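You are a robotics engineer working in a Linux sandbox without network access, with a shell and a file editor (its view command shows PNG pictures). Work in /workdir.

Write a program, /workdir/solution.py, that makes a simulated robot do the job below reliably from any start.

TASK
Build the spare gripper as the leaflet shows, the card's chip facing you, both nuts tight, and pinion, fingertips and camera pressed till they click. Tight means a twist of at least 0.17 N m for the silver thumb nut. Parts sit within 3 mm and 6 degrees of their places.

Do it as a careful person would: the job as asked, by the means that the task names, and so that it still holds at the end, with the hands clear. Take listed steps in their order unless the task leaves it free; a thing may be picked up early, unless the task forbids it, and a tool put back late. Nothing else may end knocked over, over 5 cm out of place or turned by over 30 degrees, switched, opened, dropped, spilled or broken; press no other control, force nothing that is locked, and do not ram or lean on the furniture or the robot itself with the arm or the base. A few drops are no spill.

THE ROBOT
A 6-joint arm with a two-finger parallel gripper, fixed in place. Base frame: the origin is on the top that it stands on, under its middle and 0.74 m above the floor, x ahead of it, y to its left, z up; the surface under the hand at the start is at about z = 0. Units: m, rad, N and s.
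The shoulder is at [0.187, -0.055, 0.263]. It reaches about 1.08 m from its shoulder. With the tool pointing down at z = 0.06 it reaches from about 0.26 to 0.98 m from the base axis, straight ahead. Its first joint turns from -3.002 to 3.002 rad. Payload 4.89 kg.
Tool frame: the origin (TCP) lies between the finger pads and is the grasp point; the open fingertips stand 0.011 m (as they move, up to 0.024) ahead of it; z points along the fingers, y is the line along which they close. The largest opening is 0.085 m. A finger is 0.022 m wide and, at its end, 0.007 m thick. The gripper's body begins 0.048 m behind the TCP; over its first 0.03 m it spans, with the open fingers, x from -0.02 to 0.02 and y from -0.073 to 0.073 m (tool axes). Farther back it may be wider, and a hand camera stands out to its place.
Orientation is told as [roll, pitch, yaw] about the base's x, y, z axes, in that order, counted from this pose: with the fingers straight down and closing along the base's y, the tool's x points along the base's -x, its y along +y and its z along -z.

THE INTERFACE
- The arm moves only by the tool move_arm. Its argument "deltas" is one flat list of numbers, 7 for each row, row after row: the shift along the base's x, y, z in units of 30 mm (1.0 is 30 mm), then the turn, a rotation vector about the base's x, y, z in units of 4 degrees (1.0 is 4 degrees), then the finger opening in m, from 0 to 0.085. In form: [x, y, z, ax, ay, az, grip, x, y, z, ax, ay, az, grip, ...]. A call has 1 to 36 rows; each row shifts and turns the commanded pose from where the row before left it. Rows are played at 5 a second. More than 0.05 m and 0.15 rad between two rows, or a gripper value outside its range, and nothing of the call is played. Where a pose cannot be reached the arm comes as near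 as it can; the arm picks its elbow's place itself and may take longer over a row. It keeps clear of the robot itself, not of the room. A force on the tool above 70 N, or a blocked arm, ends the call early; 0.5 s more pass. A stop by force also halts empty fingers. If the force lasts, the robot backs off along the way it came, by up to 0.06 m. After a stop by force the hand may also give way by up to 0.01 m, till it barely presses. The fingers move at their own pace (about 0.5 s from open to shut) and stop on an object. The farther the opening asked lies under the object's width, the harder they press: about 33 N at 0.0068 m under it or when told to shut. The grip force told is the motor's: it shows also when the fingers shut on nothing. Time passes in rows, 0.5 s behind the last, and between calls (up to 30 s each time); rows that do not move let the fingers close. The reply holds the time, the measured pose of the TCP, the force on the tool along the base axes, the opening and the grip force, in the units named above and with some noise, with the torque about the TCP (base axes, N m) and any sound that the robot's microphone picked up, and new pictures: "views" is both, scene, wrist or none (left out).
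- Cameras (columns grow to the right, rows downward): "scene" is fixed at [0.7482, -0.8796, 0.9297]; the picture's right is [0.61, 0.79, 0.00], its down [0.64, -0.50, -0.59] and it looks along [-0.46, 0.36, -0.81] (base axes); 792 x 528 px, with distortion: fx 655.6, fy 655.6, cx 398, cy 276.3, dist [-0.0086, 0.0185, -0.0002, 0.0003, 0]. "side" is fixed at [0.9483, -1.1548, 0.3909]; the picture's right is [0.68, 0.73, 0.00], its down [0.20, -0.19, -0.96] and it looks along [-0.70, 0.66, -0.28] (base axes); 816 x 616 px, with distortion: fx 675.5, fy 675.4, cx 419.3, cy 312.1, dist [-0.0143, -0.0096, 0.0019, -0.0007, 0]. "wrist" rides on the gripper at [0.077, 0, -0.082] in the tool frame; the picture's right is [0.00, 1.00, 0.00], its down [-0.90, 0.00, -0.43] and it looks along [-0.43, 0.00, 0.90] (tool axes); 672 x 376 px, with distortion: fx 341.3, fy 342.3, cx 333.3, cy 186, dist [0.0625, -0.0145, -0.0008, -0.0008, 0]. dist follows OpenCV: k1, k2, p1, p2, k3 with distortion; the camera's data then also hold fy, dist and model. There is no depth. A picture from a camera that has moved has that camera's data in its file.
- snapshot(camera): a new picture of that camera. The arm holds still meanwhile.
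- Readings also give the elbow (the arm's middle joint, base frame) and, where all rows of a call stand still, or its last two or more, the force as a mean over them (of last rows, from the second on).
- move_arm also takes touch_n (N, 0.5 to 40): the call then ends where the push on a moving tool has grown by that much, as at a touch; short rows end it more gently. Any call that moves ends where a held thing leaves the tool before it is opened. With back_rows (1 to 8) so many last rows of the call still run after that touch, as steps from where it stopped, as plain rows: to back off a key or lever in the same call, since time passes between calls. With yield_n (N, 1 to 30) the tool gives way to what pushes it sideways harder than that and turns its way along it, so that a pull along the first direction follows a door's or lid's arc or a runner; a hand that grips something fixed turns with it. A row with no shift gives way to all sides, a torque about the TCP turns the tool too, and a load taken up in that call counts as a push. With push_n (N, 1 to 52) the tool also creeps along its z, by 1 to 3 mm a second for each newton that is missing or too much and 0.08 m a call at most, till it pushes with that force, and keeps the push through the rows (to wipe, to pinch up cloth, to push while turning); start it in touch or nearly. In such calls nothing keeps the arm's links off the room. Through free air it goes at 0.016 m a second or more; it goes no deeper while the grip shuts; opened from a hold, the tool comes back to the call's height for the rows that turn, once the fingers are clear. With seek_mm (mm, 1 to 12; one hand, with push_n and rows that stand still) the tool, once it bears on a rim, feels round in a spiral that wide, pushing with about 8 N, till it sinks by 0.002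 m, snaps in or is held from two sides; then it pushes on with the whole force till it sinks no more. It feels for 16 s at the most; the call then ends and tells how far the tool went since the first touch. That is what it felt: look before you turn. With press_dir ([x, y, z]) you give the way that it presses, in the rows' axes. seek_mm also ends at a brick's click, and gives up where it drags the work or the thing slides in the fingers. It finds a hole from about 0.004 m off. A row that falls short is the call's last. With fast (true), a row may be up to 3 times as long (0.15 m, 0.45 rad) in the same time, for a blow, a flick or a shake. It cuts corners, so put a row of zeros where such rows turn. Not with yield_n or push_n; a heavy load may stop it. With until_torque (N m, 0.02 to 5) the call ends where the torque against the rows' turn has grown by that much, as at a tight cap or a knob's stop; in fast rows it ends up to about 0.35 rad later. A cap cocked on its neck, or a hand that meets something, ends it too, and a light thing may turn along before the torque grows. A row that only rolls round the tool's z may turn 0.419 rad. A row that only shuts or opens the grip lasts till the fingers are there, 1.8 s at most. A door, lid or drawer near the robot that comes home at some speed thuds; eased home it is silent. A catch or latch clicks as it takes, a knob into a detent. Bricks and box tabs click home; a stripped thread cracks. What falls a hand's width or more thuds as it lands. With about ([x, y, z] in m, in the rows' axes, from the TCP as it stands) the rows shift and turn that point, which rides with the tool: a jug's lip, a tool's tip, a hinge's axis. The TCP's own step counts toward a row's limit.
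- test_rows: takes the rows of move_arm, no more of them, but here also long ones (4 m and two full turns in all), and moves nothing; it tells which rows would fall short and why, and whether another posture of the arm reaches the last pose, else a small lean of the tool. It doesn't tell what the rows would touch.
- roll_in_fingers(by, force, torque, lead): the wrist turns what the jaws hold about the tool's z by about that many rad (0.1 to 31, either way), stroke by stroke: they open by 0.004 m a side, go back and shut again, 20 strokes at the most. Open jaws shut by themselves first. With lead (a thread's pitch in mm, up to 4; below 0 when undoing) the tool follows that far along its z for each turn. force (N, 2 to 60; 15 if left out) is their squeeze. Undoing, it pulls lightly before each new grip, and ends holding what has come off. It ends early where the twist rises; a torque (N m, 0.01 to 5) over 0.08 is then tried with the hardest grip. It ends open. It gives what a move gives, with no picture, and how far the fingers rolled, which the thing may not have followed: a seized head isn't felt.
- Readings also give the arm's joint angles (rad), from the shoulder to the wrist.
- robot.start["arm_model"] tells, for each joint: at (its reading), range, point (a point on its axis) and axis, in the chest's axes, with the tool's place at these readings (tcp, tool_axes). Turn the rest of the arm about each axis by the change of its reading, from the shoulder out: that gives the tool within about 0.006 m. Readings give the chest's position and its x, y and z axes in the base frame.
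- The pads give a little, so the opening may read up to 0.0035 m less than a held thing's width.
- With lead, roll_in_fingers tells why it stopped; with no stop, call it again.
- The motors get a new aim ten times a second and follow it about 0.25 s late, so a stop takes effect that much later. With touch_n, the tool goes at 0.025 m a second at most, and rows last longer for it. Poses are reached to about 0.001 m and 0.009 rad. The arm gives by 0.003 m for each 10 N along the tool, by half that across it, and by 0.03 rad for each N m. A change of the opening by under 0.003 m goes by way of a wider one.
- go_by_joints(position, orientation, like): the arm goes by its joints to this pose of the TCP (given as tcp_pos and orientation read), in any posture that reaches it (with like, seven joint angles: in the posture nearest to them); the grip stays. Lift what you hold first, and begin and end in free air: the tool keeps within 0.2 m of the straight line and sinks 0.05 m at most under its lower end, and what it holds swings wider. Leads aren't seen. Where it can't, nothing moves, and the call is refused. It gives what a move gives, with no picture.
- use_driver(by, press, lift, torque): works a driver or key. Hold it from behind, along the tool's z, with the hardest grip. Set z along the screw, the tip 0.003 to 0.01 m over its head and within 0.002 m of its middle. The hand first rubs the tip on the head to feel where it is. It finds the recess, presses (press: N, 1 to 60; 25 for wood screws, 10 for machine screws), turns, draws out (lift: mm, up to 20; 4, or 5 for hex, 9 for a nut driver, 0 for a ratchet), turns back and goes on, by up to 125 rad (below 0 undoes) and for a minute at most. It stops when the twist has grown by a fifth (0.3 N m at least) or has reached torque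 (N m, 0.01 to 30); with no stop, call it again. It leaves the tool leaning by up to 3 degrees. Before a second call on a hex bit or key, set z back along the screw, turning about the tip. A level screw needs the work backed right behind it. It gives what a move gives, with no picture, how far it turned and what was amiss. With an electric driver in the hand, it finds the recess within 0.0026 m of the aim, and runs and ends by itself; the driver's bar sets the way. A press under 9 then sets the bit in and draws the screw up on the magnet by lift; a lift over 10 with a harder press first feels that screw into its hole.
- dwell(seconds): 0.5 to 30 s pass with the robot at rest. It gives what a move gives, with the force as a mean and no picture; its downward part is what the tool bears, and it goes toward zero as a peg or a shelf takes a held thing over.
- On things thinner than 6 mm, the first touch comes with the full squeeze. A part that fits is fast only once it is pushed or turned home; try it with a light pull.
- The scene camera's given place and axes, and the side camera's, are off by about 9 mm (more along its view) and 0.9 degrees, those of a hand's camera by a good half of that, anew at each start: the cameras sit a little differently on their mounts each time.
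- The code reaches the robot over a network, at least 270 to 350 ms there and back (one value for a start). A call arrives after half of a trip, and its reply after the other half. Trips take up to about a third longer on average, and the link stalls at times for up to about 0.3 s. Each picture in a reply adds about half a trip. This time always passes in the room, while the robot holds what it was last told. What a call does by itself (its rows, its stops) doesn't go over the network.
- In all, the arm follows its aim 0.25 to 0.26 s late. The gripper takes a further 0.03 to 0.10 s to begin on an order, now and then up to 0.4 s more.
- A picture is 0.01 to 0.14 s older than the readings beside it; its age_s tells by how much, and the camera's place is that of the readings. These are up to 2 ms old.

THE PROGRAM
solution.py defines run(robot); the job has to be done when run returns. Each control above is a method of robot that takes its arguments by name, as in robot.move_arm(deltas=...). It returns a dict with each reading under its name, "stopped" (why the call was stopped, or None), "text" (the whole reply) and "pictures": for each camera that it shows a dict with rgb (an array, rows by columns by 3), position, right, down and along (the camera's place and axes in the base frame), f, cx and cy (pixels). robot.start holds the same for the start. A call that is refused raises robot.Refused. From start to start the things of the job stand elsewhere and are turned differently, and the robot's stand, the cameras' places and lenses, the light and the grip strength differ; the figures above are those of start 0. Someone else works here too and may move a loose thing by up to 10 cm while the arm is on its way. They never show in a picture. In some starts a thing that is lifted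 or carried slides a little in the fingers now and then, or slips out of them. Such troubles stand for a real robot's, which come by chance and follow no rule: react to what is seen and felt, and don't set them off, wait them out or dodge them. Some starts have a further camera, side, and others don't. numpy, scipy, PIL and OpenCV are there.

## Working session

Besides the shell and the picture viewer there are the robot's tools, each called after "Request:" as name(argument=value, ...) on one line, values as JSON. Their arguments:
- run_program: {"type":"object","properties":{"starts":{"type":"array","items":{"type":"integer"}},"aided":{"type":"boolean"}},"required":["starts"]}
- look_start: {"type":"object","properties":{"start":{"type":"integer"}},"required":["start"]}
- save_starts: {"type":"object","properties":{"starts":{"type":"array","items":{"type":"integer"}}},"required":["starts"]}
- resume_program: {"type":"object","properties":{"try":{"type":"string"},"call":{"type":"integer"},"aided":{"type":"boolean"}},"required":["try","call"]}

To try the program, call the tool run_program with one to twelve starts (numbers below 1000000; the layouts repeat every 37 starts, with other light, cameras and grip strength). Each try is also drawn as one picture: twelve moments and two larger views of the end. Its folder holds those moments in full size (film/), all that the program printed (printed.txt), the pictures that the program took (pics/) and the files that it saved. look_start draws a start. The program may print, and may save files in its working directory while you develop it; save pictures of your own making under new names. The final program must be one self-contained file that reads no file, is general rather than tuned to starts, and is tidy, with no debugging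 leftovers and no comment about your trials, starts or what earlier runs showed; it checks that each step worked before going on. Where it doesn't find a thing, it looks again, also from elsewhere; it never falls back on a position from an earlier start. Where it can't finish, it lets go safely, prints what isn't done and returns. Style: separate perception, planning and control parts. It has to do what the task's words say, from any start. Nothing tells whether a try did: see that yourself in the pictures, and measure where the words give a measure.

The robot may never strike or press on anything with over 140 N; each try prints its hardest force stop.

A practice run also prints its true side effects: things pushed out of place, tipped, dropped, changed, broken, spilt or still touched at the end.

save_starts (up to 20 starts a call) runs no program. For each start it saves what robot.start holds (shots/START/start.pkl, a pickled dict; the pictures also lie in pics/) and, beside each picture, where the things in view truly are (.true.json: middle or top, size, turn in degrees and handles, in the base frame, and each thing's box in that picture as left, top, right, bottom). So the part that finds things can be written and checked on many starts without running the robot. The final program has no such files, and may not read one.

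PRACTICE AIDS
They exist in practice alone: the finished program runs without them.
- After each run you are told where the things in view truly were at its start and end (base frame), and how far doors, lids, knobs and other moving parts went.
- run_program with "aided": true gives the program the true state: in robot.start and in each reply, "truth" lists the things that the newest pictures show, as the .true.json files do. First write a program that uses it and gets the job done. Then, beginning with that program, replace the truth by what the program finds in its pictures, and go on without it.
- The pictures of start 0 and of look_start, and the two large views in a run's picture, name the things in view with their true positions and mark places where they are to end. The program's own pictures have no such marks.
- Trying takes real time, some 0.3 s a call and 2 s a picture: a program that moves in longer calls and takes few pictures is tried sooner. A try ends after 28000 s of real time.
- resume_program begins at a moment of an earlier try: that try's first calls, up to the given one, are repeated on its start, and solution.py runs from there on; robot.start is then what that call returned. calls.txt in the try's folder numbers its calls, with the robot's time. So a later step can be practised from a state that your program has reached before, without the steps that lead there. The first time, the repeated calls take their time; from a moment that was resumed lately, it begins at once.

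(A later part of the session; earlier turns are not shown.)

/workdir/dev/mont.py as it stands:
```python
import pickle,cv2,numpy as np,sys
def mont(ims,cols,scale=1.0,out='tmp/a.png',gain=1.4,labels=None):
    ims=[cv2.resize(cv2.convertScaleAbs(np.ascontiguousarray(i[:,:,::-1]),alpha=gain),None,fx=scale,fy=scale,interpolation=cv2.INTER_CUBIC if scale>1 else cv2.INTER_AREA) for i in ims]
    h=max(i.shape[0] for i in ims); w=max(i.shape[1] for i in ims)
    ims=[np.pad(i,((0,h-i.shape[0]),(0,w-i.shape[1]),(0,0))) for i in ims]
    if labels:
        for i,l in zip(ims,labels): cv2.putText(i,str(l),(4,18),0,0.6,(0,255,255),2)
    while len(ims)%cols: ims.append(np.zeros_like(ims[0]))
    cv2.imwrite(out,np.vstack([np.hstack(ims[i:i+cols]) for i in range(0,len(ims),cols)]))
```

```bash
cd /workdir; cat src/60_arm.py src/65_lookout.py
```

```text
# ======================================================================================
# Control: the arm
# ======================================================================================

GIVE = np.array([0.15, 0.15, 0.3]) * MM  # how far each newton bends the downward tool aside


class Trouble(Exception):
    """The job can't be finished."""


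class Hindered(Exception):
    """A move didn't get through, or a grip didn't take; it may be tried anew."""


class Lost(Exception):
    """A part is no longer where it was known to be; it should be near this place."""

    def __init__(self, place):
        self.place = np.array(place)


class Arm:
    """Moves the arm by rows, and keeps track of the pose that those rows have commanded."""

    def __init__(self, robot, world):
        self.robot, self.world = robot, world
        self.reply = robot.start
        self.model = ArmModel(robot.start)
        self.aim = self.tool
        self.doubt = 1.0
        self.asked_opening = WIDE_OPEN
        self.held = None  # the grip on the part in the hand
        self.fastened = False  # a nut was felt to get tight, or a catch heard to take and not to come loose

    @property
    def tool(self):
        turn = Rotation.from_euler("xyz", self.reply["orientation"]).as_rotvec()
        return pose(self.reply["tcp_pos"], turn) @ FINGERS_DOWN

    @property
    def opening(self):
        return self.reply["opening"]

    @property
    def force(self):
        return np.array(self.reply.get("mean force", self.reply["force"]))

    @property
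    def stop(self):
        """Why the last call ended early, if it did."""
        return self.reply["stopped"] or ("a pose was out of reach" if "out of reach" in self.reply["text"] else "")

    @property
    def part(self):
        return self.held.part_at(self.tool)

    def carried(self, tool):
        """The hand, and what it holds, at a pose."""
        if self.held:
            return hand_at(tool, self.held.width) + [self.held.part_at(tool)]
        return hand_at(tool, self.asked_opening)

    def _call(self, control, **arguments):
        try:
            self.reply = control(**arguments)
        except self.robot.Refused as refusal:
            raise Hindered(refusal) from None
        trace_reply(self.reply)  # DEV
        for line in self.reply["text"].splitlines():
            for sound in re.findall("snap|pop", line) if line.startswith("heard") else ():
                self.fastened = sound == "snap"

    def _deltas(self, poses):
        rows = [[*(end[:3, 3] - start[:3, 3]) / 0.03, *turn_between(start, end) / (4 * DEG), self.asked_opening]
                for start, end in zip([self.aim] + poses, poses)]
        return [float(number) for row in rows for number in row]

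    def _track(self):
        """Brings the aim toward what the readings tell of it; they lie about half a millimetre apart."""
        load = self.force if norm(self.force) > 2.5 else np.zeros(3)
        error = self.tool[:3, 3] - GIVE * load - self.aim[:3, 3]
        gain = 1.0 if norm(error) > 3 * MM else self.doubt / (self.doubt + 1)
        self.doubt = min(1.0, self.doubt * (1 - gain) + 0.15) if gain < 1 else 1.0
        self.aim = shifted(self.aim, gain * error)
        if norm(turn_between(self.aim, self.tool)) > 0.015:
            self.aim[:3, :3] = self.tool[:3, :3]

    def play(self, poses, still=0, picture=False, **options):
        """Runs through the poses, then stands for some rows. True if nothing stopped the arm."""
        poses = list(poses)
        poses += [poses[-1] if poses else self.aim] * (still + picture)
        while poses:
            batch, poses = poses[:36], poses[36:]
            views = "wrist" if picture and not poses else "none"
            self._call(self.robot.move_arm, deltas=self._deltas(batch), views=views, **options)
            self.aim = batch[-1]
            if self.stop or "push_n" in options:
                self.doubt = 1e3
                break
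        self._track()
        if self.held and (self.opening < 0.3 * self.held.width or "left the tool" in self.stop):
            place, self.held = self.part.middle, None
            raise Lost(place)
        return not self.stop

    @property
    def stride(self):
        return 0.025 if self.held else 0.04

    def move(self, target, **options):
        return self.play(course([self.aim, target], 5 * MM if "touch_n" in options else self.stride), **options)

    def above(self, tool):
        """The pose over this one at which the hand is clear: with a load just so, without one over everything."""
        if self.held:
            return overhead(tool, self.carried(tool), CARRY_LEVEL, self.world.things)
        return overhead(tool, self.carried(tool), self.world.ceiling, self.world.scenery)

    def rise(self, **options):
        if not self.move(self.above(self.aim), **options):
            raise Hindered(self.stop)

    def can_travel(self, target):
        """Asks the robot whether it could travel to the pose, and rise again a little nearer to its base."""
        across = crossing(self.model, self.world, self.aim, target, self.above)
        down = [blend(across[-1], target, share) for share in np.linspace(0, 1, 9)]
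        inward = -5 * MM * unit(target[:3, 3] * (1, 1, 0))
        poses = across[::1 + len(across) // 16] + down + [shifted(tool, inward) for tool in down[::-1]]
        try:
            return "fall short" not in self.robot.test_rows(deltas=self._deltas(poses))["text"]
        except self.robot.Refused:
            return False

    def travel(self, target, opening=None, **options):
        """Up, across and down to the target; empty fingers take the given opening once they are clear."""
        if opening is not None and self.above(self.aim)[2, 3] > self.aim[2, 3] + 0.01:
            self.rise()
        self.asked_opening = self.asked_opening if opening is None else opening
        across = crossing(self.model, self.world, self.aim, target, self.above)
        poses = [step for stops in ([self.aim, across[0]], across, [across[-1], target])
                 for step in course(stops, self.stride, softly=abs(stops[-1] - target).max() < 0.01)]
        if not self.play(poses, **options):
            raise Hindered(self.stop)

    def settle(self, target, point=(0, 0, 0), within=0.35 * MM):
        """Small moves till a point that rides with the tool is where the target would have it."""
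        for _ in range(4):
            error = apply(target, point) - apply(self.tool, point)
            if norm(error[:2]) < within and abs(error[2]) < 0.7 * MM:
                break
            if not self.play([shifted(self.aim, 0.75 * error)], touch_n=6):
                break

    def set_opening(self, opening, **options):
        self.asked_opening = float(np.clip(opening, 0.0, WIDE_OPEN))
        self.play([], still=3, **options)

    def let_go(self, gap):
        self.held = None
        self.set_opening(self.opening + 2 * gap)

    def lower(self, way, force):
        """Goes slowly down till it touches. True if it did."""
        return not self.play([raised(self.aim, -drop) for drop in np.arange(2 * MM, way + MM, 2 * MM)], touch_n=force)

    def push(self, force, rows=5, **options):
        """Pushes downward. Returns how far the tool sank."""
        before = self.tool[2, 3]
        self.play([], still=rows, push_n=force, press_dir=[0.0, 0.0, -1.0], **options)
        return before - self.tool[2, 3]

    def ease(self):
        """Takes the load off the tool without moving what it holds."""
        self.play([], still=3)
        for _ in range(4):
            if norm(self.force) < 1.8:
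                break
            self.play([shifted(self.aim, 0.9 * GIVE * self.force)], still=3)

    def screw(self, angle, torque, pitch_mm):
        """Turns what lies between the fingers along its thread, at most till the twist rises to the torque."""
        self._call(self.robot.roll_in_fingers, by=angle, force=15, torque=torque, lead=pitch_mm)
        self.asked_opening = min(WIDE_OPEN, self.opening)
        self.doubt = 1e3
        self._track()
        self.fastened = angle > 0 and "rose to the torque" in self.stop

    def picture(self):
        """The wrist camera's picture of this moment."""
        if "wrist" not in (self.reply.get("pictures") or {}):
            self.play([], picture=True)
        return self.reply["pictures"]["wrist"]


# ======================================================================================
# Control: taking the wrist camera to where it can see
# ======================================================================================

LOOSE = {COVER: 1, HOLDER: 1, FINGER: 2, MOTOR: 1, PINION: 1, SPACER: 2, STOP: 2, CAMERA: 1, TIP: 2, RACK: 2,
         NUT: 2, ROLLER: 2}
WORK_RADIUS = 0.5  # the kit lies this near to the housing
PLUMB = 25.5 * DEG  # with the tool leaning so, the wrist camera looks straight down
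DOWNWARD = [(yaw * DEG, lean) for lean in (PLUMB, PLUMB / 2, 0) for yaw in (0, -180, -90)]
ASLANT = [(yaw * DEG, lean) for lean in (0, PLUMB / 2) for yaw in (-90, -180, 0)]
# Points in the housing's frame from over which the whole work area is seen, and others between them.
STATIONS = [(-0.08, -0.28), (0.13, -0.33), (0.13, -0.11), (0.13, 0.11), (0.13, 0.33), (-0.04, 0.2)]
FURTHER_STATIONS = [(-0.08, 0.12), (0.03, 0.3), (0.12, 0.2), (0.16, 0), (0.1, -0.22), (0.03, -0.4), (-0.08, -0.15)]


class Lookout:
    """Takes pictures from fitting places, and tells the world what they show."""

    def __init__(self, arm, world, start):
        self.arm, self.world = arm, world
        scene = View(start["pictures"]["scene"])
        self.bench_middle = scene.points_at(scene.centre, 0.0)[0]
        self.mount = inverse(arm.tool) @ View(start["pictures"]["wrist"]).told
        self.correction = np.eye(4)

    @property
    def work_area(self):
        return Zone(self.world.housing.middle, WORK_RADIUS)

    def look(self):
        picture = self.arm.picture()
        return View(picture, hand_at(self.arm.tool, self.arm.opening)[:1], self.correction)

    def look_at(self, target, distance, angles):
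        """A list of one view of a point, with the first of the yaws and leans that the arm can take; or of none."""
        for tool in viewpoints(self.arm.model, self.mount, np.array(target), distance, angles, self.world.things):
            if self.arm.can_travel(tool):
                self.arm.travel(tool, WIDE_OPEN, picture=True)
                return [self.look()]
        return []

    def look_round(self, target, distance=0.19, leans=(-15 * DEG, 0, 15 * DEG)):
        """Views of a point from three sides, the side that is nearest for the wrist first."""
        sides = np.array([30, -80, -190]) * DEG + np.arctan2(target[1], target[0]) + 67 * DEG
        backward = self.arm.model.spin(self.arm.aim, tool_pose(self.arm.aim[:3, 3], sides[1])) > 0
        return [view for side in (sides[::-1] if backward else sides) for view in self.look_at(
            target, distance, [(side + off * DEG, lean) for lean in leans for off in (0, -25, 25)])]

    def look_over(self, stations, angles):
        return [view for x, y in stations
                for view in self.look_at(apply(self.world.housing.frame, (x, y, 0)), 0.34, angles)]

    def calibrate(self, housing, views, reaches):
        """Fits the housing, and with it how the wrist camera really sits on its mount."""
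        housing = fit(housing, views, self.world.loose, camera_freedom=CAMERA_PLAY, reaches=reaches)
        self.correction = inverse(views[0].told) @ views[0].camera
        return housing

    def find_housing(self):
        """Finds the housing, and returns views from all round it."""
        for shift in ((0, 0), (0, 0.25), (0, -0.25), (0.2, 0), (-0.15, 0), (0.1, 0.1), (0.1, -0.1)):
            views = self.look_at(self.bench_middle + (*shift, 0), 0.48, DOWNWARD)
            found = detect(HOUSING, views, [], Zone(self.bench_middle, 1.0), least=0.3)
            if not found:
                continue
            housing = self.calibrate(found[0], views, (6, 4, 3, 2))
            for yaw, aside in ((0, -0.07), (0, 0.07), (-60, 0), (-120, 0), (-180, 0.05), (-240, 0)):
                views += self.look_at(apply(housing.frame, (0, aside, 0.055)), 0.215, [(yaw * DEG, 0)])
                housing = self.calibrate(housing, views, (25, 6, 3, 2))
            ways = [fit(housing.at(housing.frame @ upright(0, 0, 0, yaw)), views, reaches=(2,)) for yaw in (0, np.pi)]
            housing = self.calibrate(likeliest(ways, views), views, (3, 2, 1.5))
            trace("housing", housing.frame[:3, 3] / MM, yaw_of(housing.frame) / MM, [support(housing, [v]) for v in views])  # DEV
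            if len(views) > 3 and support(housing, views) > 0.5:
                self.world.housing = housing
                return views
            self.correction = np.eye(4)
        raise Trouble("the housing was not found")

    def survey(self):
        """Finds the housing, the leaflet and the loose parts."""
        world = self.world
        near = self.find_housing()
        views = self.look_at(apply(world.housing.frame, (-0.17, -0.03, 0)), 0.5, DOWNWARD)
        world.leaflets = find_leaflet(views, world.housing)
        views += self.look_over(STATIONS, DOWNWARD)
        world.housing = self.calibrate(world.housing, near + views, (6, 4, 3, 2, 1.5, 1.5))
        world.leaflets = find_leaflet(views, world.housing) or world.leaflets
        if not self.find_parts(views):
            trace("SECOND ROUND", [t.kind.name[:4] for t in world.loose])  # DEV
            views += self.look_over(FURTHER_STATIONS, ASLANT)
            self.find_parts(views)
        trace("survey", world.housing.frame[:2, 3] / MM, yaw_of(world.housing.frame) / MM, len(world.loose), [f"{t.kind.name[:4]}{support(t, views, world.things):.2f}" for t in world.loose + world.leaflets])  # DEV
        for view in near: keep("housing", view, [world.housing])  # DEV
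        for view in views: keep("survey", view, world.things)  # DEV

    def find_parts(self, views):
        """Adds the parts that are still missing from the world. True if none is missing now."""
        world, complete = self.world, True
        for kind, count in LOOSE.items():
            missing = count - sum(thing.kind is kind for thing in world.loose)
            found = detect(kind, views, world.things, self.work_area, missing) if missing else []
            complete &= len(found) == missing
            world.loose += filled_holder(found[0], views, world.things) if found and kind is HOLDER else found
        return complete

    def search(self, kind, place):
        """Looks for a part that is not among the known ones, near a place first, and adds it to the world."""
        if kind in SLOTS and self.find_in_holder(kind):
            return
        spot = np.array([place[0], place[1], 0.005])
        rounds = [(lambda: self.look_at(spot, 0.3, DOWNWARD), Zone(spot, 0.2)),
                  (lambda: self.look_round(spot, 0.24), Zone(spot, 0.2)),
                  (lambda: self.look_over(STATIONS, DOWNWARD), self.work_area),
                  (lambda: self.look_over(FURTHER_STATIONS, ASLANT), self.work_area)]
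        for look, zone in rounds:
            views = look()
            for view in views: keep("search", view, [Thing(kind, pose(spot))], self.world.things)  # DEV
            for guess in detect(kind, views, self.world.things, zone, 2, kind.rests, least=0.4):
                part = self.examine(guess)
                if part:
                    self.world.loose.append(part)
                    return
        raise Trouble(f"the {kind.name} was not found")

    def find_in_holder(self, kind):
        """Adds the card or the bracket to the world if it stands in the holder, which may have been moved."""
        world = self.world
        holder = next((thing for thing in world.loose if thing.kind is HOLDER), None)
        place = (holder or world.housing).middle
        views = self.look_round(place + (0, 0, 0.02)) if holder else []
        if holder is None or support(fit(holder, views, world.things), views, world.things) < 0.4:
            inmates = [thing for thing in world.loose if holder and thing.kind in SLOTS and overlap(thing, holder)]
            world.loose = [thing for thing in world.loose if thing is not holder and thing not in inmates]
            self.search(HOLDER, place)
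            holder = world.loose[-1]
            world.loose += [in_slot(holder, inmate.kind) for inmate in inmates]
            views = self.look_round(holder.middle + (0, 0, 0.02))
        part = refit(in_slot(holder, kind), views, world.things)
        trace("  in holder", kind.name, support(part, views, world.things))  # DEV
        for view in views: keep("holder", view, [part], world.things)  # DEV
        if support(part, views, world.things) < 0.35:
            return False
        world.loose.append(part)
        return True

    def examine(self, guess):
        """How a part really lies, from close views all round it. None if they don't bear it out."""
        known = self.world.things
        views = self.look_round(guess.middle)
        found = detect(guess.kind, views, known, Zone(guess.middle, 0.03), 1, guess.kind.rests, least=0.45)
        trace("  examine", guess.kind.name, guess.middle / MM, guess.frame[2, :3], [(t.middle / MM, t.frame[2, :3], support(t, views, known)) for t in found])  # DEV
        for view in views: keep("examine", view, found or [guess], known)  # DEV
        return found[0] if found else None
```

```bash
cd /workdir; cat src/70_job.py; cat dev/devtail.py; cat dev/ex_drop.py
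```

```text
# ======================================================================================
# Control: the job
# ======================================================================================

MOVES_PER_STEP = 24
SEATED = 1.5 * MM  # a part that is felt to stand no higher than this is home
SLIDE_ALLOWED = 1.3 * MM


class Builder:
    """Takes the steps in their order; each is checked, and tried anew where it failed."""

    def __init__(self, robot):
        self.world = World()
        self.arm = Arm(robot, self.world)
        self.lookout = Lookout(self.arm, self.world, robot.start)
        self.tried = []  # the tool poses at which, in this step, the fingers have gone for a part
        self.misses = 0  # how often the part in the hand has failed to go in
        self.has_slid = False  # the part in the hand has moved between the pads
        self.missing = None  # where to look first for the step's part, if it has gone astray

    def build(self):
        self.lookout.survey()
        for step in STEPS:
            self.mount(step)
        self.inspect()

    def mount(self, step):
        if step.name in self.world.done: return  # DEV
        checkpoint(self, step.name)  # DEV
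        self.arm.fastened, self.tried, hindrances = False, [], 0
        for _ in range(MOVES_PER_STEP):
            try:
                if self.arm.held:
                    self.deliver(step)
                elif self.missing is not None:
                    self.find_again(step)
                else:
                    self.fetch(step)
            except Lost as lost:
                trace("LOST", lost.place / MM)  # DEV
                self.missing = lost.place
            except Hindered as hindered:
                trace("HINDERED", hindered, self.arm.tool[:3, 3] / MM)  # DEV
                hindrances += 1
                if hindrances > 3:
                    raise
            if step.name in self.world.done:
                return
        raise Trouble(f"the {step.name} would not go into its place")

    # ---- picking up

    def first_in_reach(self, stances, shunned=()):
        """The first of the stances that the arm can travel to, and that is like none of the shunned poses; or None."""
        shunned = list(shunned)
        for stance in itertools.islice(stances, 600):
            if not any(alike(stance.tool, tool, 12 * MM, 7 * DEG) for tool in shunned):
                if self.arm.can_travel(stance.tool):
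                    return stance
                shunned.append(stance.tool)
        return None

    def find_again(self, step):
        """Finds a part that has gone astray; it may have fallen into its own place."""
        if norm((self.missing - self.world.goal(step).middle)[:2]) < 0.02:
            self.accept(step, self.views_of(step))
        else:
            self.lookout.search(step.kind, self.missing)
            self.missing = None

    def fetch(self, step):
        """Picks up a part for the step."""
        arm = self.arm
        if not any(thing.kind is step.kind for thing in self.world.loose):
            self.lookout.search(step.kind, apply(self.world.housing.frame, (0.1, 0, 0)))
        pick = (self.first_in_reach(picks_for(arm.model, self.world, step), self.tried)
                or self.first_in_reach(picks_for(arm.model, self.world, step)))
        if pick is None:
            raise Trouble(f"the {step.kind.name} can't be gripped where it lies")
        self.tried.append(pick.tool)
        trace(step.name, "pick", pick.part.middle / MM, "w", pick.grip.width / MM, "yaw", yaw_of(pick.tool) / DEG, "lean", lean_of(pick.tool) / DEG, pick.grip.merit, pick.merit)  # DEV
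        try:
            self.grasp(pick)
        except Lost:
            self.world.loose.remove(pick.site.part)
            raise
        self.world.loose.remove(pick.site.part)
        self.misses, self.has_slid = 0, False
        if step.kind in SLOTS and slant_of(arm.part.frame) < 20 * DEG:
            arm.move(shifted(arm.aim, 18 * MM * arm.part.frame[:3, 2]))
        arm.rise(picture=True)

    def sight(self, part, sure):
        """The part as the present picture shows it. It counts as lost if it should be seen and is not."""
        view, things = self.lookout.look(), self.world.things
        seen = refit(part, [view], things)
        mark = support(seen, [view], things, unseen=None)
        trace("  sight", (seen.middle - part.middle) / MM, mark)  # DEV
        keep("sight", view, [seen], things)  # DEV
        if mark is not None and mark < sure:
            raise Lost(part.middle)
        return seen if mark is not None and mark > 0.35 else part

    def grasp(self, pick):
        """Comes down round a part, looking at it on the way, and closes on it."""
        arm, grip = self.arm, pick.grip
        arm.travel(arm.above(pick.tool), pick.opening, picture=True)
        part = self.sight(pick.part, 0.3)
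        hover = part.corners[:, 2].max() + 0.012 - lowest(hand_at(pick.tool, pick.opening))
        for height in (hover, 0.0):
            tool = raised(part.frame @ grip.tool, height)
            if not arm.move(tool, touch_n=6, picture=height > 0) and arm.tool[2, 3] > tool[2, 3] + 1.5 * MM:
                arm.rise()
                raise Lost(part.middle)
            if height == 0:
                arm.settle(tool, within=0.7 * MM)
            part = self.sight(part, 0.15)
        arm.set_opening(0.0)
        trace("  closed", arm.opening / MM, arm.force)  # DEV
        if abs(arm.opening - grip.width) > 3.5 * MM:
            arm.set_opening(pick.opening)
            raise Lost(part.middle)
        arm.held = grip.as_seen(arm.tool, part)

    def grip_has_changed(self):
        """Checks in the present picture how the part lies in the hand, and takes note of any change."""
        arm, view = self.arm, self.lookout.look()
        before = arm.held
        slid = find_slid(arm.part, view, arm.held.pivot_at(arm.tool))
        keep("hold", view, [arm.part])  # DEV
        if slid:
            arm.held, self.has_slid = arm.held.as_seen(arm.tool, slid), True
            trace("  SLID", (inverse(arm.held.tool) @ before.tool)[:3, 3] / MM, turn_between(before.tool, arm.held.tool) / DEG, support(slid, [view]))  # DEV
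        if arm.held.kind is CARD and chip_is_opposite(arm.part, [view]):
            arm.held = arm.held.turned_round()
            trace("  card turned round")  # DEV
        return arm.held is not before

    # ---- putting down

    def deliver(self, step):
        """Takes the held part to its place; where this grip doesn't allow that, to a free spot for a new grip."""
        arm = self.arm
        self.grip_has_changed()
        sites = list(targets(self.world, step))
        if self.misses >= (1 if self.has_slid else 3) and step.kind.stands:
            sites = sites[1:]
        put = self.first_in_reach(puts_for(arm.model, self.world, sites, arm.held))
        if put is None:
            raise Trouble(f"the {step.kind.name} can't be put down as it is held")
        trace("  put", "goal" if put.site.step else "BENCH", put.part.frame[2, :3], "yaw", yaw_of(put.tool) / DEG, "lean", lean_of(put.tool) / DEG, put.merit)  # DEV
        arm.travel(arm.above(put.tool), picture=True)
        if self.grip_has_changed():
            return
        if put.site.step:
            self.insert(step, put)
        else:
            self.set_down(put)
            raise Lost(put.part.middle)

    def set_down(self, put):
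        arm = self.arm
        if arm.move(raised(put.tool, 4 * MM), touch_n=4):
            arm.lower(SET_DOWN_DROP + 8 * MM, 2)
        arm.ease()
        arm.let_go(3 * MM)
        arm.move(raised(arm.aim, 0.04), touch_n=6)

    def insert(self, step, put):
        """Lines the held part up over its place, presses it home and lets go. It stays held if it won't go in."""
        arm, world = self.arm, self.world
        foot = inverse(arm.held.tool)[:3, 3]
        slide = self.measure_slide(step.side, [self.lookout.look()]) if step.side else np.zeros(3)
        goal = world.goal(step)
        aside = apply(upright(0, 0, 0, 2.4 * self.misses), (min(self.misses, 1) * 1.5 * MM, 0, 0))
        mouth = shifted(put.tool, slide + aside + (0, 0, (step.depth + 3) * MM))
        arm.move(mouth, touch_n=5)
        arm.settle(mouth, foot)
        if self.grip_has_changed():
            arm.rise(picture=True)
            return
        arm.fastened = False
        if not self.press_home(step, goal):
            self.misses += 1
            arm.ease()
            arm.rise(picture=True)
            return
        arm.ease()
        if step.side:
            self.slide_home(step)
        arm.let_go(PUT_GAPS[0])
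        self.missing = goal.middle
        if step.fixing == "screws":
            self.tighten(step, THREAD_LENGTH)
        else:
            arm.move(raised(arm.aim, 0.06), picture=True)
        self.accept(step, [self.lookout.look()])

    def press_home(self, step, goal):
        """Lowers the held part and feels for its place. True if it has gone in."""
        arm = self.arm
        seat = goal.frame[2, 3] + (THREAD_LENGTH if step.fixing == "screws" else 0.0)

        def gap():
            return lowest([arm.part]) - seat if step.kind.reversible else arm.part.frame[2, 3] - seat

        arm.lower(gap() + 3 * MM, 4)
        trace("  touch", gap() / MM, arm.force, arm.fastened)  # DEV
        for _ in range(4):
            if arm.push(8) < MM or gap() < 0.5 * MM:
                break
        trace("  push", gap() / MM, arm.force, arm.fastened)  # DEV
        if gap() > SEATED:
            arm.push(10, seek_mm=3)
            trace("  seek", gap() / MM, arm.force, arm.fastened, arm.reply["stopped"])  # DEV
        if step.fixing == "clicks" and not arm.fastened and abs(gap()) < 4 * MM:
            arm.push(14)
            trace("  harder", gap() / MM, arm.force, arm.fastened)  # DEV
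        if -2 * SEATED < gap() < SEATED or arm.fastened:
            return True
        views, things = [self.lookout.look()], self.world.things
        seen = find_on_seat(goal, step.depth * MM, views, things)
        trace("  by sight", (seen.frame[2, 3] - seat) / MM, support(seen, views, things), support(arm.part, views, things))  # DEV
        keep("pressed", views[0], [seen], things)  # DEV
        is_low = abs(seen.frame[2, 3] - seat) < max(2.5, 0.25 * step.depth) * MM
        return is_low and support(seen, views, things) > max(0.55, support(arm.part, views, things) - 0.1)

    def upright_hand(self, step, height, opening):
        """The upright tool pose on the axis of the step's part, with the fingertips this high over its foot."""
        foot = self.world.goal(step).frame[:3, 3]
        return tool_pose(foot + (0, 0, height + fingertip_lead(opening)), yaw_of(self.arm.aim))

    def tighten(self, step, height):
        """Screws down a nut that stands so high over its seat, till it is tight."""
        arm, width = self.arm, np.ptp(NUT.shape.corners[:, 0])
        seated = self.upright_hand(step, 8 * MM, width)
        tool = raised(seated, height)
        if lean_of(arm.aim) > 3 * DEG or norm(arm.aim[:3, 3] - tool[:3, 3]) > 0.012:
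            arm.travel(raised(tool, 0.025), width + 10 * MM)
        arm.move(tool, touch_n=6)
        arm.settle(tool)
        for _ in range(8):
            arm.screw(25, NUT_TORQUE, THREAD_PITCH_MM)
            height = arm.tool[2, 3] - seated[2, 3]
            trace("  screw", (arm.tool - seated)[:3, 3] / MM, arm.force, arm.reply["stopped"])  # DEV
            if arm.fastened and height > 3 * MM:
                arm.screw(-np.pi, NUT_TORQUE, -THREAD_PITCH_MM)
            elif arm.fastened or height < -3 * MM:
                break
        arm.move(raised(arm.aim, 0.06), picture=True)

    def press_on(self, step):
        """Presses a part with the shut fingers till it clicks."""
        arm = self.arm
        arm.travel(self.upright_hand(step, step.kind.shape.high[2] + 0.015, 0.0), 0.0)
        arm.lower(0.02, 4)
        for force in (15, 25, 35):
            if not arm.fastened:
                arm.push(force)
                trace("  PRESS", force, arm.tool[2, 3] / MM, arm.fastened)  # DEV
        arm.rise()
        if not arm.fastened:
            raise Trouble(f"the {step.name} does not click")

    # ---- checking

    def views_of(self, step):
        return self.lookout.look_round(self.world.goal(step).middle, leans=(0, 15 * DEG))

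    def accept(self, step, views):
        """Counts the step as done if its part is seen in its place; else fastens it, or finds where it is."""
        world = self.world
        goal, things = world.goal(step), world.things
        part = find_on_seat(goal, step.depth * MM, views, things)
        mark, height = support(part, views, things), part.frame[2, 3] - goal.frame[2, 3]
        trace("  placed", (part.frame - goal.frame)[:3, 3] / MM, mark, len(views), self.arm.fastened)  # DEV
        for view in views: keep("placed", view, [part], things)  # DEV
        if len(views) == 1 and (mark < 0.45 or height > 2 * MM):
            return
        if mark < 0.35:
            self.lookout.search(step.kind, goal.middle)
        elif step.fixing == "clicks" and not self.arm.fastened and height < 5 * MM:
            return self.press_on(step)
        elif step.fixing == "screws" and not self.arm.fastened and height < THREAD_LENGTH + 2 * MM:
            return self.tighten(step, height)
        elif step.kind is CARD and chip_is_opposite(part, views, things):
            world.loose.append(part.at(part.frame @ upright(0, 0, 0, np.pi)))
        elif height > 2.5 * MM:
            world.loose.append(part)
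        else:
            world.done.append(step.name)
        self.missing = None

    def measure_slide(self, side, views):
        """Notes how far a rack has slid, from what the views show of it and its parts. Returns the change."""
        world, shifts = self.world, []
        things, along = world.things, world.housing.frame[:3, 1]
        for part in world.mounted(side)[:2]:
            pivot = shifted(world.housing.frame, part.middle - world.housing.frame[:3, 3])
            seen = fit(part, views, things, ON_ITS_RUNNER, pivot, reaches=(8, 4, 2, 1.5))
            if support(seen, views, things) > 0.45:
                shifts.append((seen.middle - part.middle) @ along)
        change = np.mean(shifts) if shifts else 0.0
        world.slides[side] += change
        trace("  slide", side, np.array(shifts) / MM, world.slides[side] / MM)  # DEV
        return change * along

    def slide_home(self, step):
        """Moves the held part, and the rack that it slides with, along the runner to its place."""
        arm, world = self.arm, self.world
        world.slides[step.side] = 0.0
        along = world.housing.frame[:3, 1]
        for _ in range(5):
            way = (world.goal(step).middle - arm.part.middle) @ along
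            if abs(way) < 0.4 * MM:
                break
            arm.play([shifted(arm.aim, 0.75 * np.clip(way, -2 * MM, 2 * MM) * along)], touch_n=6)
        trace("  slid home", way / MM, arm.force)  # DEV

    def inspect(self):
        """Looks the gripper over, and sets right a rack that has slid."""
        world = self.world
        checkpoint(self, "inspect")  # DEV
        for attempt in range(3):
            views = self.lookout.look_round(apply(world.housing.frame, (0, 0, 0.1)), 0.24, (-10 * DEG, 0))
            for side in world.slides:
                self.measure_slide(side, views)
            astray = [step for step in STEPS if step.kind is TIP and abs(world.slides[step.side]) > SLIDE_ALLOWED]
            for view in views: keep("inspect", view, world.things)  # DEV
            if not astray or attempt == 2:
                break
            for step in astray:
                self.nudge(step)
        trace("inspect", [f"{t.kind.name[:4]}{support(fit(t, views, world.things, ON_ITS_SEAT), views, world.things, -1):.2f}" for t in world.mounted()])  # DEV

    def nudge(self, step):
        """Takes hold of a mounted part and slides it, with its rack, to its place."""
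        arm, world = self.arm, self.world
        site = next(targets(world, step))
        for pick in itertools.islice(transfers(arm.model, world, [site.part], site, FIRM), 1):
            self.grasp(pick)
            self.slide_home(step)
            arm.let_go(PUT_GAPS[0])
            arm.rise()

    def leave(self):
        """Puts down what is still in the hand, and takes the hand away from the work."""
        arm, world = self.arm, self.world
        if arm.held:
            step = next(step for step in STEPS if step.name not in world.done)
            put = next(puts_for(arm.model, world, list(targets(world, step))[1:], arm.held), None)
            if put:
                arm.travel(arm.above(put.tool))
                self.set_down(put)
        if world.housing:
            arm.travel(tool_pose(apply(world.housing.frame, (0.12, 0, 0.28)), yaw_of(arm.aim)))


def run(robot):
    builder = Builder(robot)
    for part_of_job in (builder.build, builder.leave):
        try:
            part_of_job()
        except (Trouble, Hindered, Lost) as trouble:
            print("Stopped:", trouble)
    undone = [step.name for step in STEPS if step.name not in builder.world.done]
    print("Not done: " + ", ".join(undone) if undone else "The gripper is built.")


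# ---- development harness
import pickle as _pickle, time as _time, base64 as _b64, traceback as _tb
_KEPT=[]; _LINES=[]; _CALLS=[0]; _T0=_time.time(); _SHOW=[]
KINDS={k.name:k for k in (HOUSING,HOLDER,MOTOR,PINION,SPACER,ROLLER,STOP,RACK,COVER,NUT,BRACKET,CARD,FINGER,TIP,CAMERA,LEAFLET,BASE_PLATE)}
def _fmt(x):
    if isinstance(x,(float,np.floating)): return f"{x:.2f}"
    if isinstance(x,(list,tuple,np.ndarray)): return "["+" ".join(_fmt(v) if not isinstance(v,(float,np.floating)) or abs(v)<1 else f"{v:.1f}" for v in x)+"]"
    return str(x)
def trace(*a): _LINES.append(f"{_CALLS[0]:4d} "+" ".join(_fmt(x) for x in a))
_PLAIN=('time','tcp_pos','orientation','force','moment','opening','finger_force','joint angles','elbow','chest position','chest axes','mean force','joints allow','stopped in row','hardest press','stops so far')
_REPLIES=[]
def trace_reply(r):
    _REPLIES.append((_CALLS[0],{k:v for k,v in r.items() if k not in('pictures',)}))
    ex=[l[:230] for l in r['text'].split('\n') if not l.startswith(_PLAIN) or (l.startswith('stopped in row') and 'as much as was asked' not in l)]
    if ex: trace("     >",*ex)
def _pack(t): return (t.kind.name,t.frame,getattr(t.kind,'opening',None))
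def keep(tag,view,things,others=()):
    _KEPT.append(dict(tag=tag,call=getattr(view,'call',_CALLS[0]),picture=view.picture,camera=view.camera,rider=getattr(view,'hand',None),things=[_pack(t) for t in things],others=[_pack(t) for t in others]))
_view_init=View.__init__
def _init(self,picture,riders=(),*a,**k):
    _view_init(self,picture,riders,*a,**k); self.call=_CALLS[0]
    self.picture=dict(picture,rgb=cv2.imencode('.png',picture['rgb'])[1].tobytes())
    self.hand=(riders[0].frame,_REPLIES[-1][1]['opening']) if len(riders) else None
View.__init__=_init
_STATES={}
def _state(v):
    if isinstance(v,Thing): return ('thing',v.kind.name,v.frame.tolist())
    if isinstance(v,np.ndarray): return ('array',v.tolist())
    if isinstance(v,dict): return ('dict',{k:_state(x) for k,x in v.items()})
    if isinstance(v,list): return ('list',[_state(x) for x in v])
    return ('plain',float(v) if isinstance(v,np.floating) else v)
def _unstate(s):
    if s[0]=='thing': return Thing(KINDS[s[1]],np.array(s[2]))
    if s[0]=='array': return np.array(s[1])
    if s[0]=='dict': return {k:_unstate(x) for k,x in s[1].items()}
    if s[0]=='list': return [_unstate(x) for x in s[1]]
    return s[1]
def checkpoint(b,name):
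    _STATES[name]=dict(call=_CALLS[0],world={k:_state(v) for k,v in vars(b.world).items()},lookout={k:_state(getattr(b.lookout,k)) for k in('bench_middle','mount','correction')},arm={k:_state(getattr(b.arm,k)) for k in('aim','doubt','asked_opening')},start=_START[0])
class _Counting:
    def __init__(s,robot): s._r=robot; s.start=robot.start; s.Refused=robot.Refused
    def __getattr__(s,n):
        f=getattr(s._r,n)
        def g(**k):
            _CALLS[0]+=1; return f(**k)
        return g
_START=[None]; _run=run; _RESUME=None; _EXPERIMENT=None
def run(robot):
    robot=_Counting(robot)
    try:
        if _RESUME:
            _CALLS[0]=_RESUME['call']; _START[0]=_RESUME['start']
            def resumed(b,robot):
                robot.start=dict(robot.start,**_RESUME['start'])
                b.world=World(**{k:_unstate(v) for k,v in _RESUME['world'].items()}); b.arm=Arm(robot,b.world)
                b.lookout=Lookout.__new__(Lookout); b.lookout.arm=b.arm; b.lookout.world=b.world; b.misses=0; b.tried=[]; b.has_slid=False; b.missing=None
                for part in('lookout','arm'):
                    for k,v in _RESUME[part].items(): setattr(getattr(b,part),k,_unstate(v))
            Builder.__init__=resumed; Lookout.survey=lambda self:None
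        else: _START[0]={k:robot.start[k] for k in('arm_model','chest position')}
        if _EXPERIMENT: _EXPERIMENT(Builder(robot))
        else: _run(robot)
    except Exception:
        trace(_tb.format_exc()); print(_tb.format_exc()[-600:])
    finally:
        trace('real time',_time.time()-_T0,'cpu',_time.process_time(),'rss',__import__('resource').getrusage(0).ru_maxrss//1024)
        open('trace.txt','w').write("\n".join(_LINES)+"\n")
        _pickle.dump(dict(kept=_KEPT,states=_STATES,replies=_REPLIES),open('dev.pkl','wb'))
_GROUPS=[['motor','pinion','bracket','card','camera'],['left rack','right rack','left finger','right finger','left fingertip','right fingertip'],['left spacer','right spacer','back roller','left end stop','cover','left nut','card']]
_NEEDS={'pinion':'motor','camera':'bracket','left finger':'left rack','right finger':'right rack','left fingertip':'left finger','right fingertip':'right finger','cover':'right spacer','left nut':'cover'}
_SPARED={'right spacer','right rack'}
def experiment(b):
    arm,w=b.arm,b.world; b.lookout.survey(); checkpoint(b,'motor')
    seed=int(abs(w.loose[0].middle[0])*1e5); rng=np.random.default_rng(seed)
    tr=arm.robot.start['truth']; tr=tr.get('things',tr) if isinstance(tr,dict) else tr
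    cover=[t for t in tr if 'cover' in t['name']][0]
    group=_GROUPS[_WHICH[min(_WHICH,key=lambda k:abs(k-cover['yaw']))]]; dropped=set(_SPARED); deliver=b.deliver
    def dropping(step):
        if step.name in dropped: return deliver(step)
        dropped.add(step.name)
        for _ in range(60):
            spot=np.array([rng.uniform(0.2,0.45),arm.aim[1,3]+rng.uniform(-0.12,0.12),0.03])
            if min(t.distance(spot[None])[0] for t in w.things)<0.04 or not 0.36<norm(spot[:2])<0.88: continue
            tool=upright(0,0,0,rng.uniform(-0.4,0.4))@arm.aim@pose(turn=(0,rng.choice([-1,1])*rng.uniform(30,60)*DEG,0))
            tool=arm.above(shifted(tool,spot-tool[:3,3]))
            if lean_of(tool)<60*DEG and arm.model.solve(tool,w.things) is not None and arm.can_travel(tool): break
        else: return deliver(step)
        arm.travel(tool); place=arm.part.middle; trace('DROP',step.name,place/MM,slant_of(arm.part.frame)/DEG)
        arm.let_go(8*MM); arm.play([],still=5); raise Lost(place)
    b.deliver=dropping
    for step in STEPS:
        if step.name not in group or (step.name in _NEEDS and _NEEDS[step.name] not in w.done): continue
        try: b.mount(step)
        except (Trouble,Hindered) as e:
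            trace('FAILED',step.name,e); print('FAILED',step.name,e); b.missing=None
            try:
                if arm.held: arm.travel(arm.above(shifted(arm.aim,np.r_[w.free_spot(),0]-arm.aim[:3,3]))); arm.let_go(8*MM)
            except (Lost,Hindered): arm.held=None
    print(w.done)
_WHICH={102: 0, 78: 1, 60: 2, 62: 0, 87: 1, 104: 2}
```

```bash
cd /workdir; cat dev/env2.py; cat tmp/l1.py; cat dev/sub.py
```

```text
import sys,pickle,json,glob,time; sys.path.insert(0,'/workdir/dev')
for f in sorted(glob.glob('/workdir/src/*.py')): exec(compile(open(f).read(),f,'exec'))
from mont import mont
np.set_printoptions(precision=1,suppress=True,linewidth=170)
def tool_of(read):
    T=np.eye(4); T[:3,:3]=Rotation.from_euler('xyz',read['orientation']).as_matrix()@FINGERS_DOWN[:3,:3]; T[:3,3]=read['tcp_pos']; return T
def load(path):
    out=[]
    for d in pickle.load(open(path,'rb')):
        r=d['read']; v=View(d['pictures']['wrist'],[Thing(jaws_at(round(r['opening']*1000)),tool_of(r))]); v.tag=d['tag']; out.append(v)
    return out
def draw(view,things,scale=2,crop=None,gain=1.2,gamma=1.0,others=None,names=False):
    im=(255*(np.clip(view.image,0,255)/255.)**gamma).astype(np.uint8)
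    im=cv2.resize(cv2.convertScaleAbs(im,alpha=gain),None,fx=scale,fy=scale,interpolation=cv2.INTER_CUBIC)
    al=[np.zeros((0,2))]
    for t in things:
        _,uv,n=visible_edges(view,t,things if others is None else others); al.append(uv)
        for p in uv: cv2.circle(im,tuple(((p+0.5)*scale*4-2).astype(int)),3,(255,0,255),-1,cv2.LINE_AA,2)
        if names and len(uv): cv2.putText(im,t.kind.name[:6],tuple((uv.max(0)*scale).astype(int)),0,0.5,(255,255,0),1)
    if crop:
        al=np.vstack(al)
        if len(al)==0: return im[:10,:10]
        lo=np.maximum((al.min(0)-crop)*scale,0).astype(int); hi=((al.max(0)+crop)*scale).astype(int); im=im[lo[1]:hi[1],lo[0]:hi[0]]
    return im
NAMES={'gear motor':MOTOR,'teal cover plate':COVER,'blue spacer':SPACER,'steel roller':ROLLER,'red end stop':STOP,'toothed rack':RACK,'orange finger':FINGER,'green circuit card':CARD,'camera bracket':BRACKET,'brass pinion':PINION,'rubber fingertip':TIP}
def truth(s):
    return [Thing(NAMES[t['name']],upright(*t['centre'][:2],t['foot_top_z'][0],t['yaw']*DEG)) for t in json.load(open(f'/workdir/shots/{s}/pics/000_scene.true.json'))['things']]
KINDS={k.name:k for k in (HOUSING,HOLDER,MOTOR,PINION,SPACER,ROLLER,STOP,RACK,COVER,NUT,BRACKET,CARD,FINGER,TIP,CAMERA,LEAFLET,BASE_PLATE)}
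def unstate(s):
    if s[0]=='thing': return Thing(KINDS[s[1]],np.array(s[2]))
    if s[0]=='array': return np.array(s[1])
    if s[0]=='dict': return {k:unstate(x) for k,x in s[1].items()}
    if s[0]=='list': return [unstate(x) for x in s[1]]
    return s[1]
def devpkl(run): return pickle.load(open(f'/workdir/runs/{run}/dev.pkl','rb'))
def kept_view(k):
    p=dict(k['picture'],rgb=cv2.imdecode(np.frombuffer(k['picture']['rgb'],np.uint8),1))
    r=[Thing(jaws_at(round(k['rider'][1]*1000)),k['rider'][0])] if k['rider'] else []
    v=View(p,r); v.camera=k['camera']; v.tag=k['tag']; v.call=k['call']
    v.things=[Thing(KINDS[t[0]],t[1]) for t in k['things']]; v.others=[Thing(KINDS[t[0]],t[1]) for t in k['others']]
    return v
def kept(run,tag=None,lo=0,hi=10**9): return [kept_view(k) for k in devpkl(run)['kept'] if tag in (None,k['tag']) and lo<=k['call']<=hi]
def state(run,name):
    s=devpkl(run)['states'][name]; return {k:unstate(v) for k,v in s['builder'].items()},ArmModel(s['start'])

def world_at(run,name):
    s=devpkl(run)['states'][name]; return World(**{k.replace('scenery','leaflets'):unstate(v) for k,v in s['world'].items()}),ArmModel(s['start'])
def trace(*a): pass
def keep(*a): pass
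exec(open('dev/env2.py').read())
import os
def explained(view,thing):
    pts,px,n=visible_edges(view,thing)
    if len(px)==0: return 0,0,0
    off,w=nearest_edges(view,px,n,3.0); sc=view.scale_at(thing.middle)
    m=np.exp(-0.5*(off/max(0.8,0.45*MM*sc))**2)*(view.edginess(px,n)>0.1)*(w>0)
    wt=1/np.maximum(0,1-cdist(px,px)/(thing.kind.shape.spacing*sc)).sum(1)*thing.kind.shape.spacing/MM
    return (m*wt).sum(),wt.sum(),colour_share(view,thing.kind,px,n)
out=[]
runs=[r for r in sorted(os.listdir('runs')) if r.startswith(('020','021','024','025')) and os.path.exists(f'runs/{r}/dev.pkl')]
for run in runs[int(sys.argv[1])::2]:
    D=devpkl(run); tr=open(f'runs/{run}/trace.txt').read(); slidcalls={int(l.split()[0]) for l in tr.split('\n') if 'SLID' in l}
    prev=None
    for k in D['kept']:
        if k['tag']!='hold' or k['call']==prev: continue
        prev=k['call']
        if k['call'] not in slidcalls and (k['call']*7)%3: continue
        v=kept_view(k); part=v.things[0]; tool=k['rider'][0]
        loc=apply(inverse(tool)@part.frame,part.kind.shape.surface_points); lead=fingertip_lead(k['rider'][1]); ins=loc[(abs(loc[:,0])<0.011)&(loc[:,2]<lead)&(abs(loc[:,1])>k['rider'][1]/2-0.003)]
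        pivot=tool@pose((ins.mean(0) if len(ins) else np.array([0,0,lead-0.005]))*(1,0,1))
        stayed=fit(part,[v],freedom=HELD_FAST,pivot=pivot,reaches=(3,2,1.5))
        c=[fit(part.at(m@inverse(pivot)@part.frame),[v],(),BETWEEN_THE_PADS,m,(3,2,1.5)) for m in [pivot]+slid_guesses(part,v,pivot,8)]
        def rec(t): return (*explained(v,t),support(t,[v]),(edge_marks(v,t,())-0.4).sum(),norm(v.pixels_of(t.corners)-v.pixels_of(part.corners)).max(),norm((t.frame-part.frame)[:2,3])/MM,norm(t.middle-part.middle)/MM,norm(turn_between(t.frame,part.frame))/DEG)
        out.append(dict(run=run,call=k['call'],kind=part.kind.name,fired=k['call'] in slidcalls,stayed=rec(stayed),c=[rec(t) for t in c],frames=[t.frame for t in c]))
pickle.dump(out,open(f'tmp/l1_{sys.argv[1]}.pkl','wb')); print(len(out))
def sub(f,a,b):
    f='/workdir/src/'+[n for n in sorted(__import__('os').listdir('/workdir/src')) if n.startswith(f)][0] if f[0].isdigit() else f
    s=open(f).read(); assert s.count(a)==1,(f,s.count(a),a); open(f,'w').write(s.replace(a,b))
```

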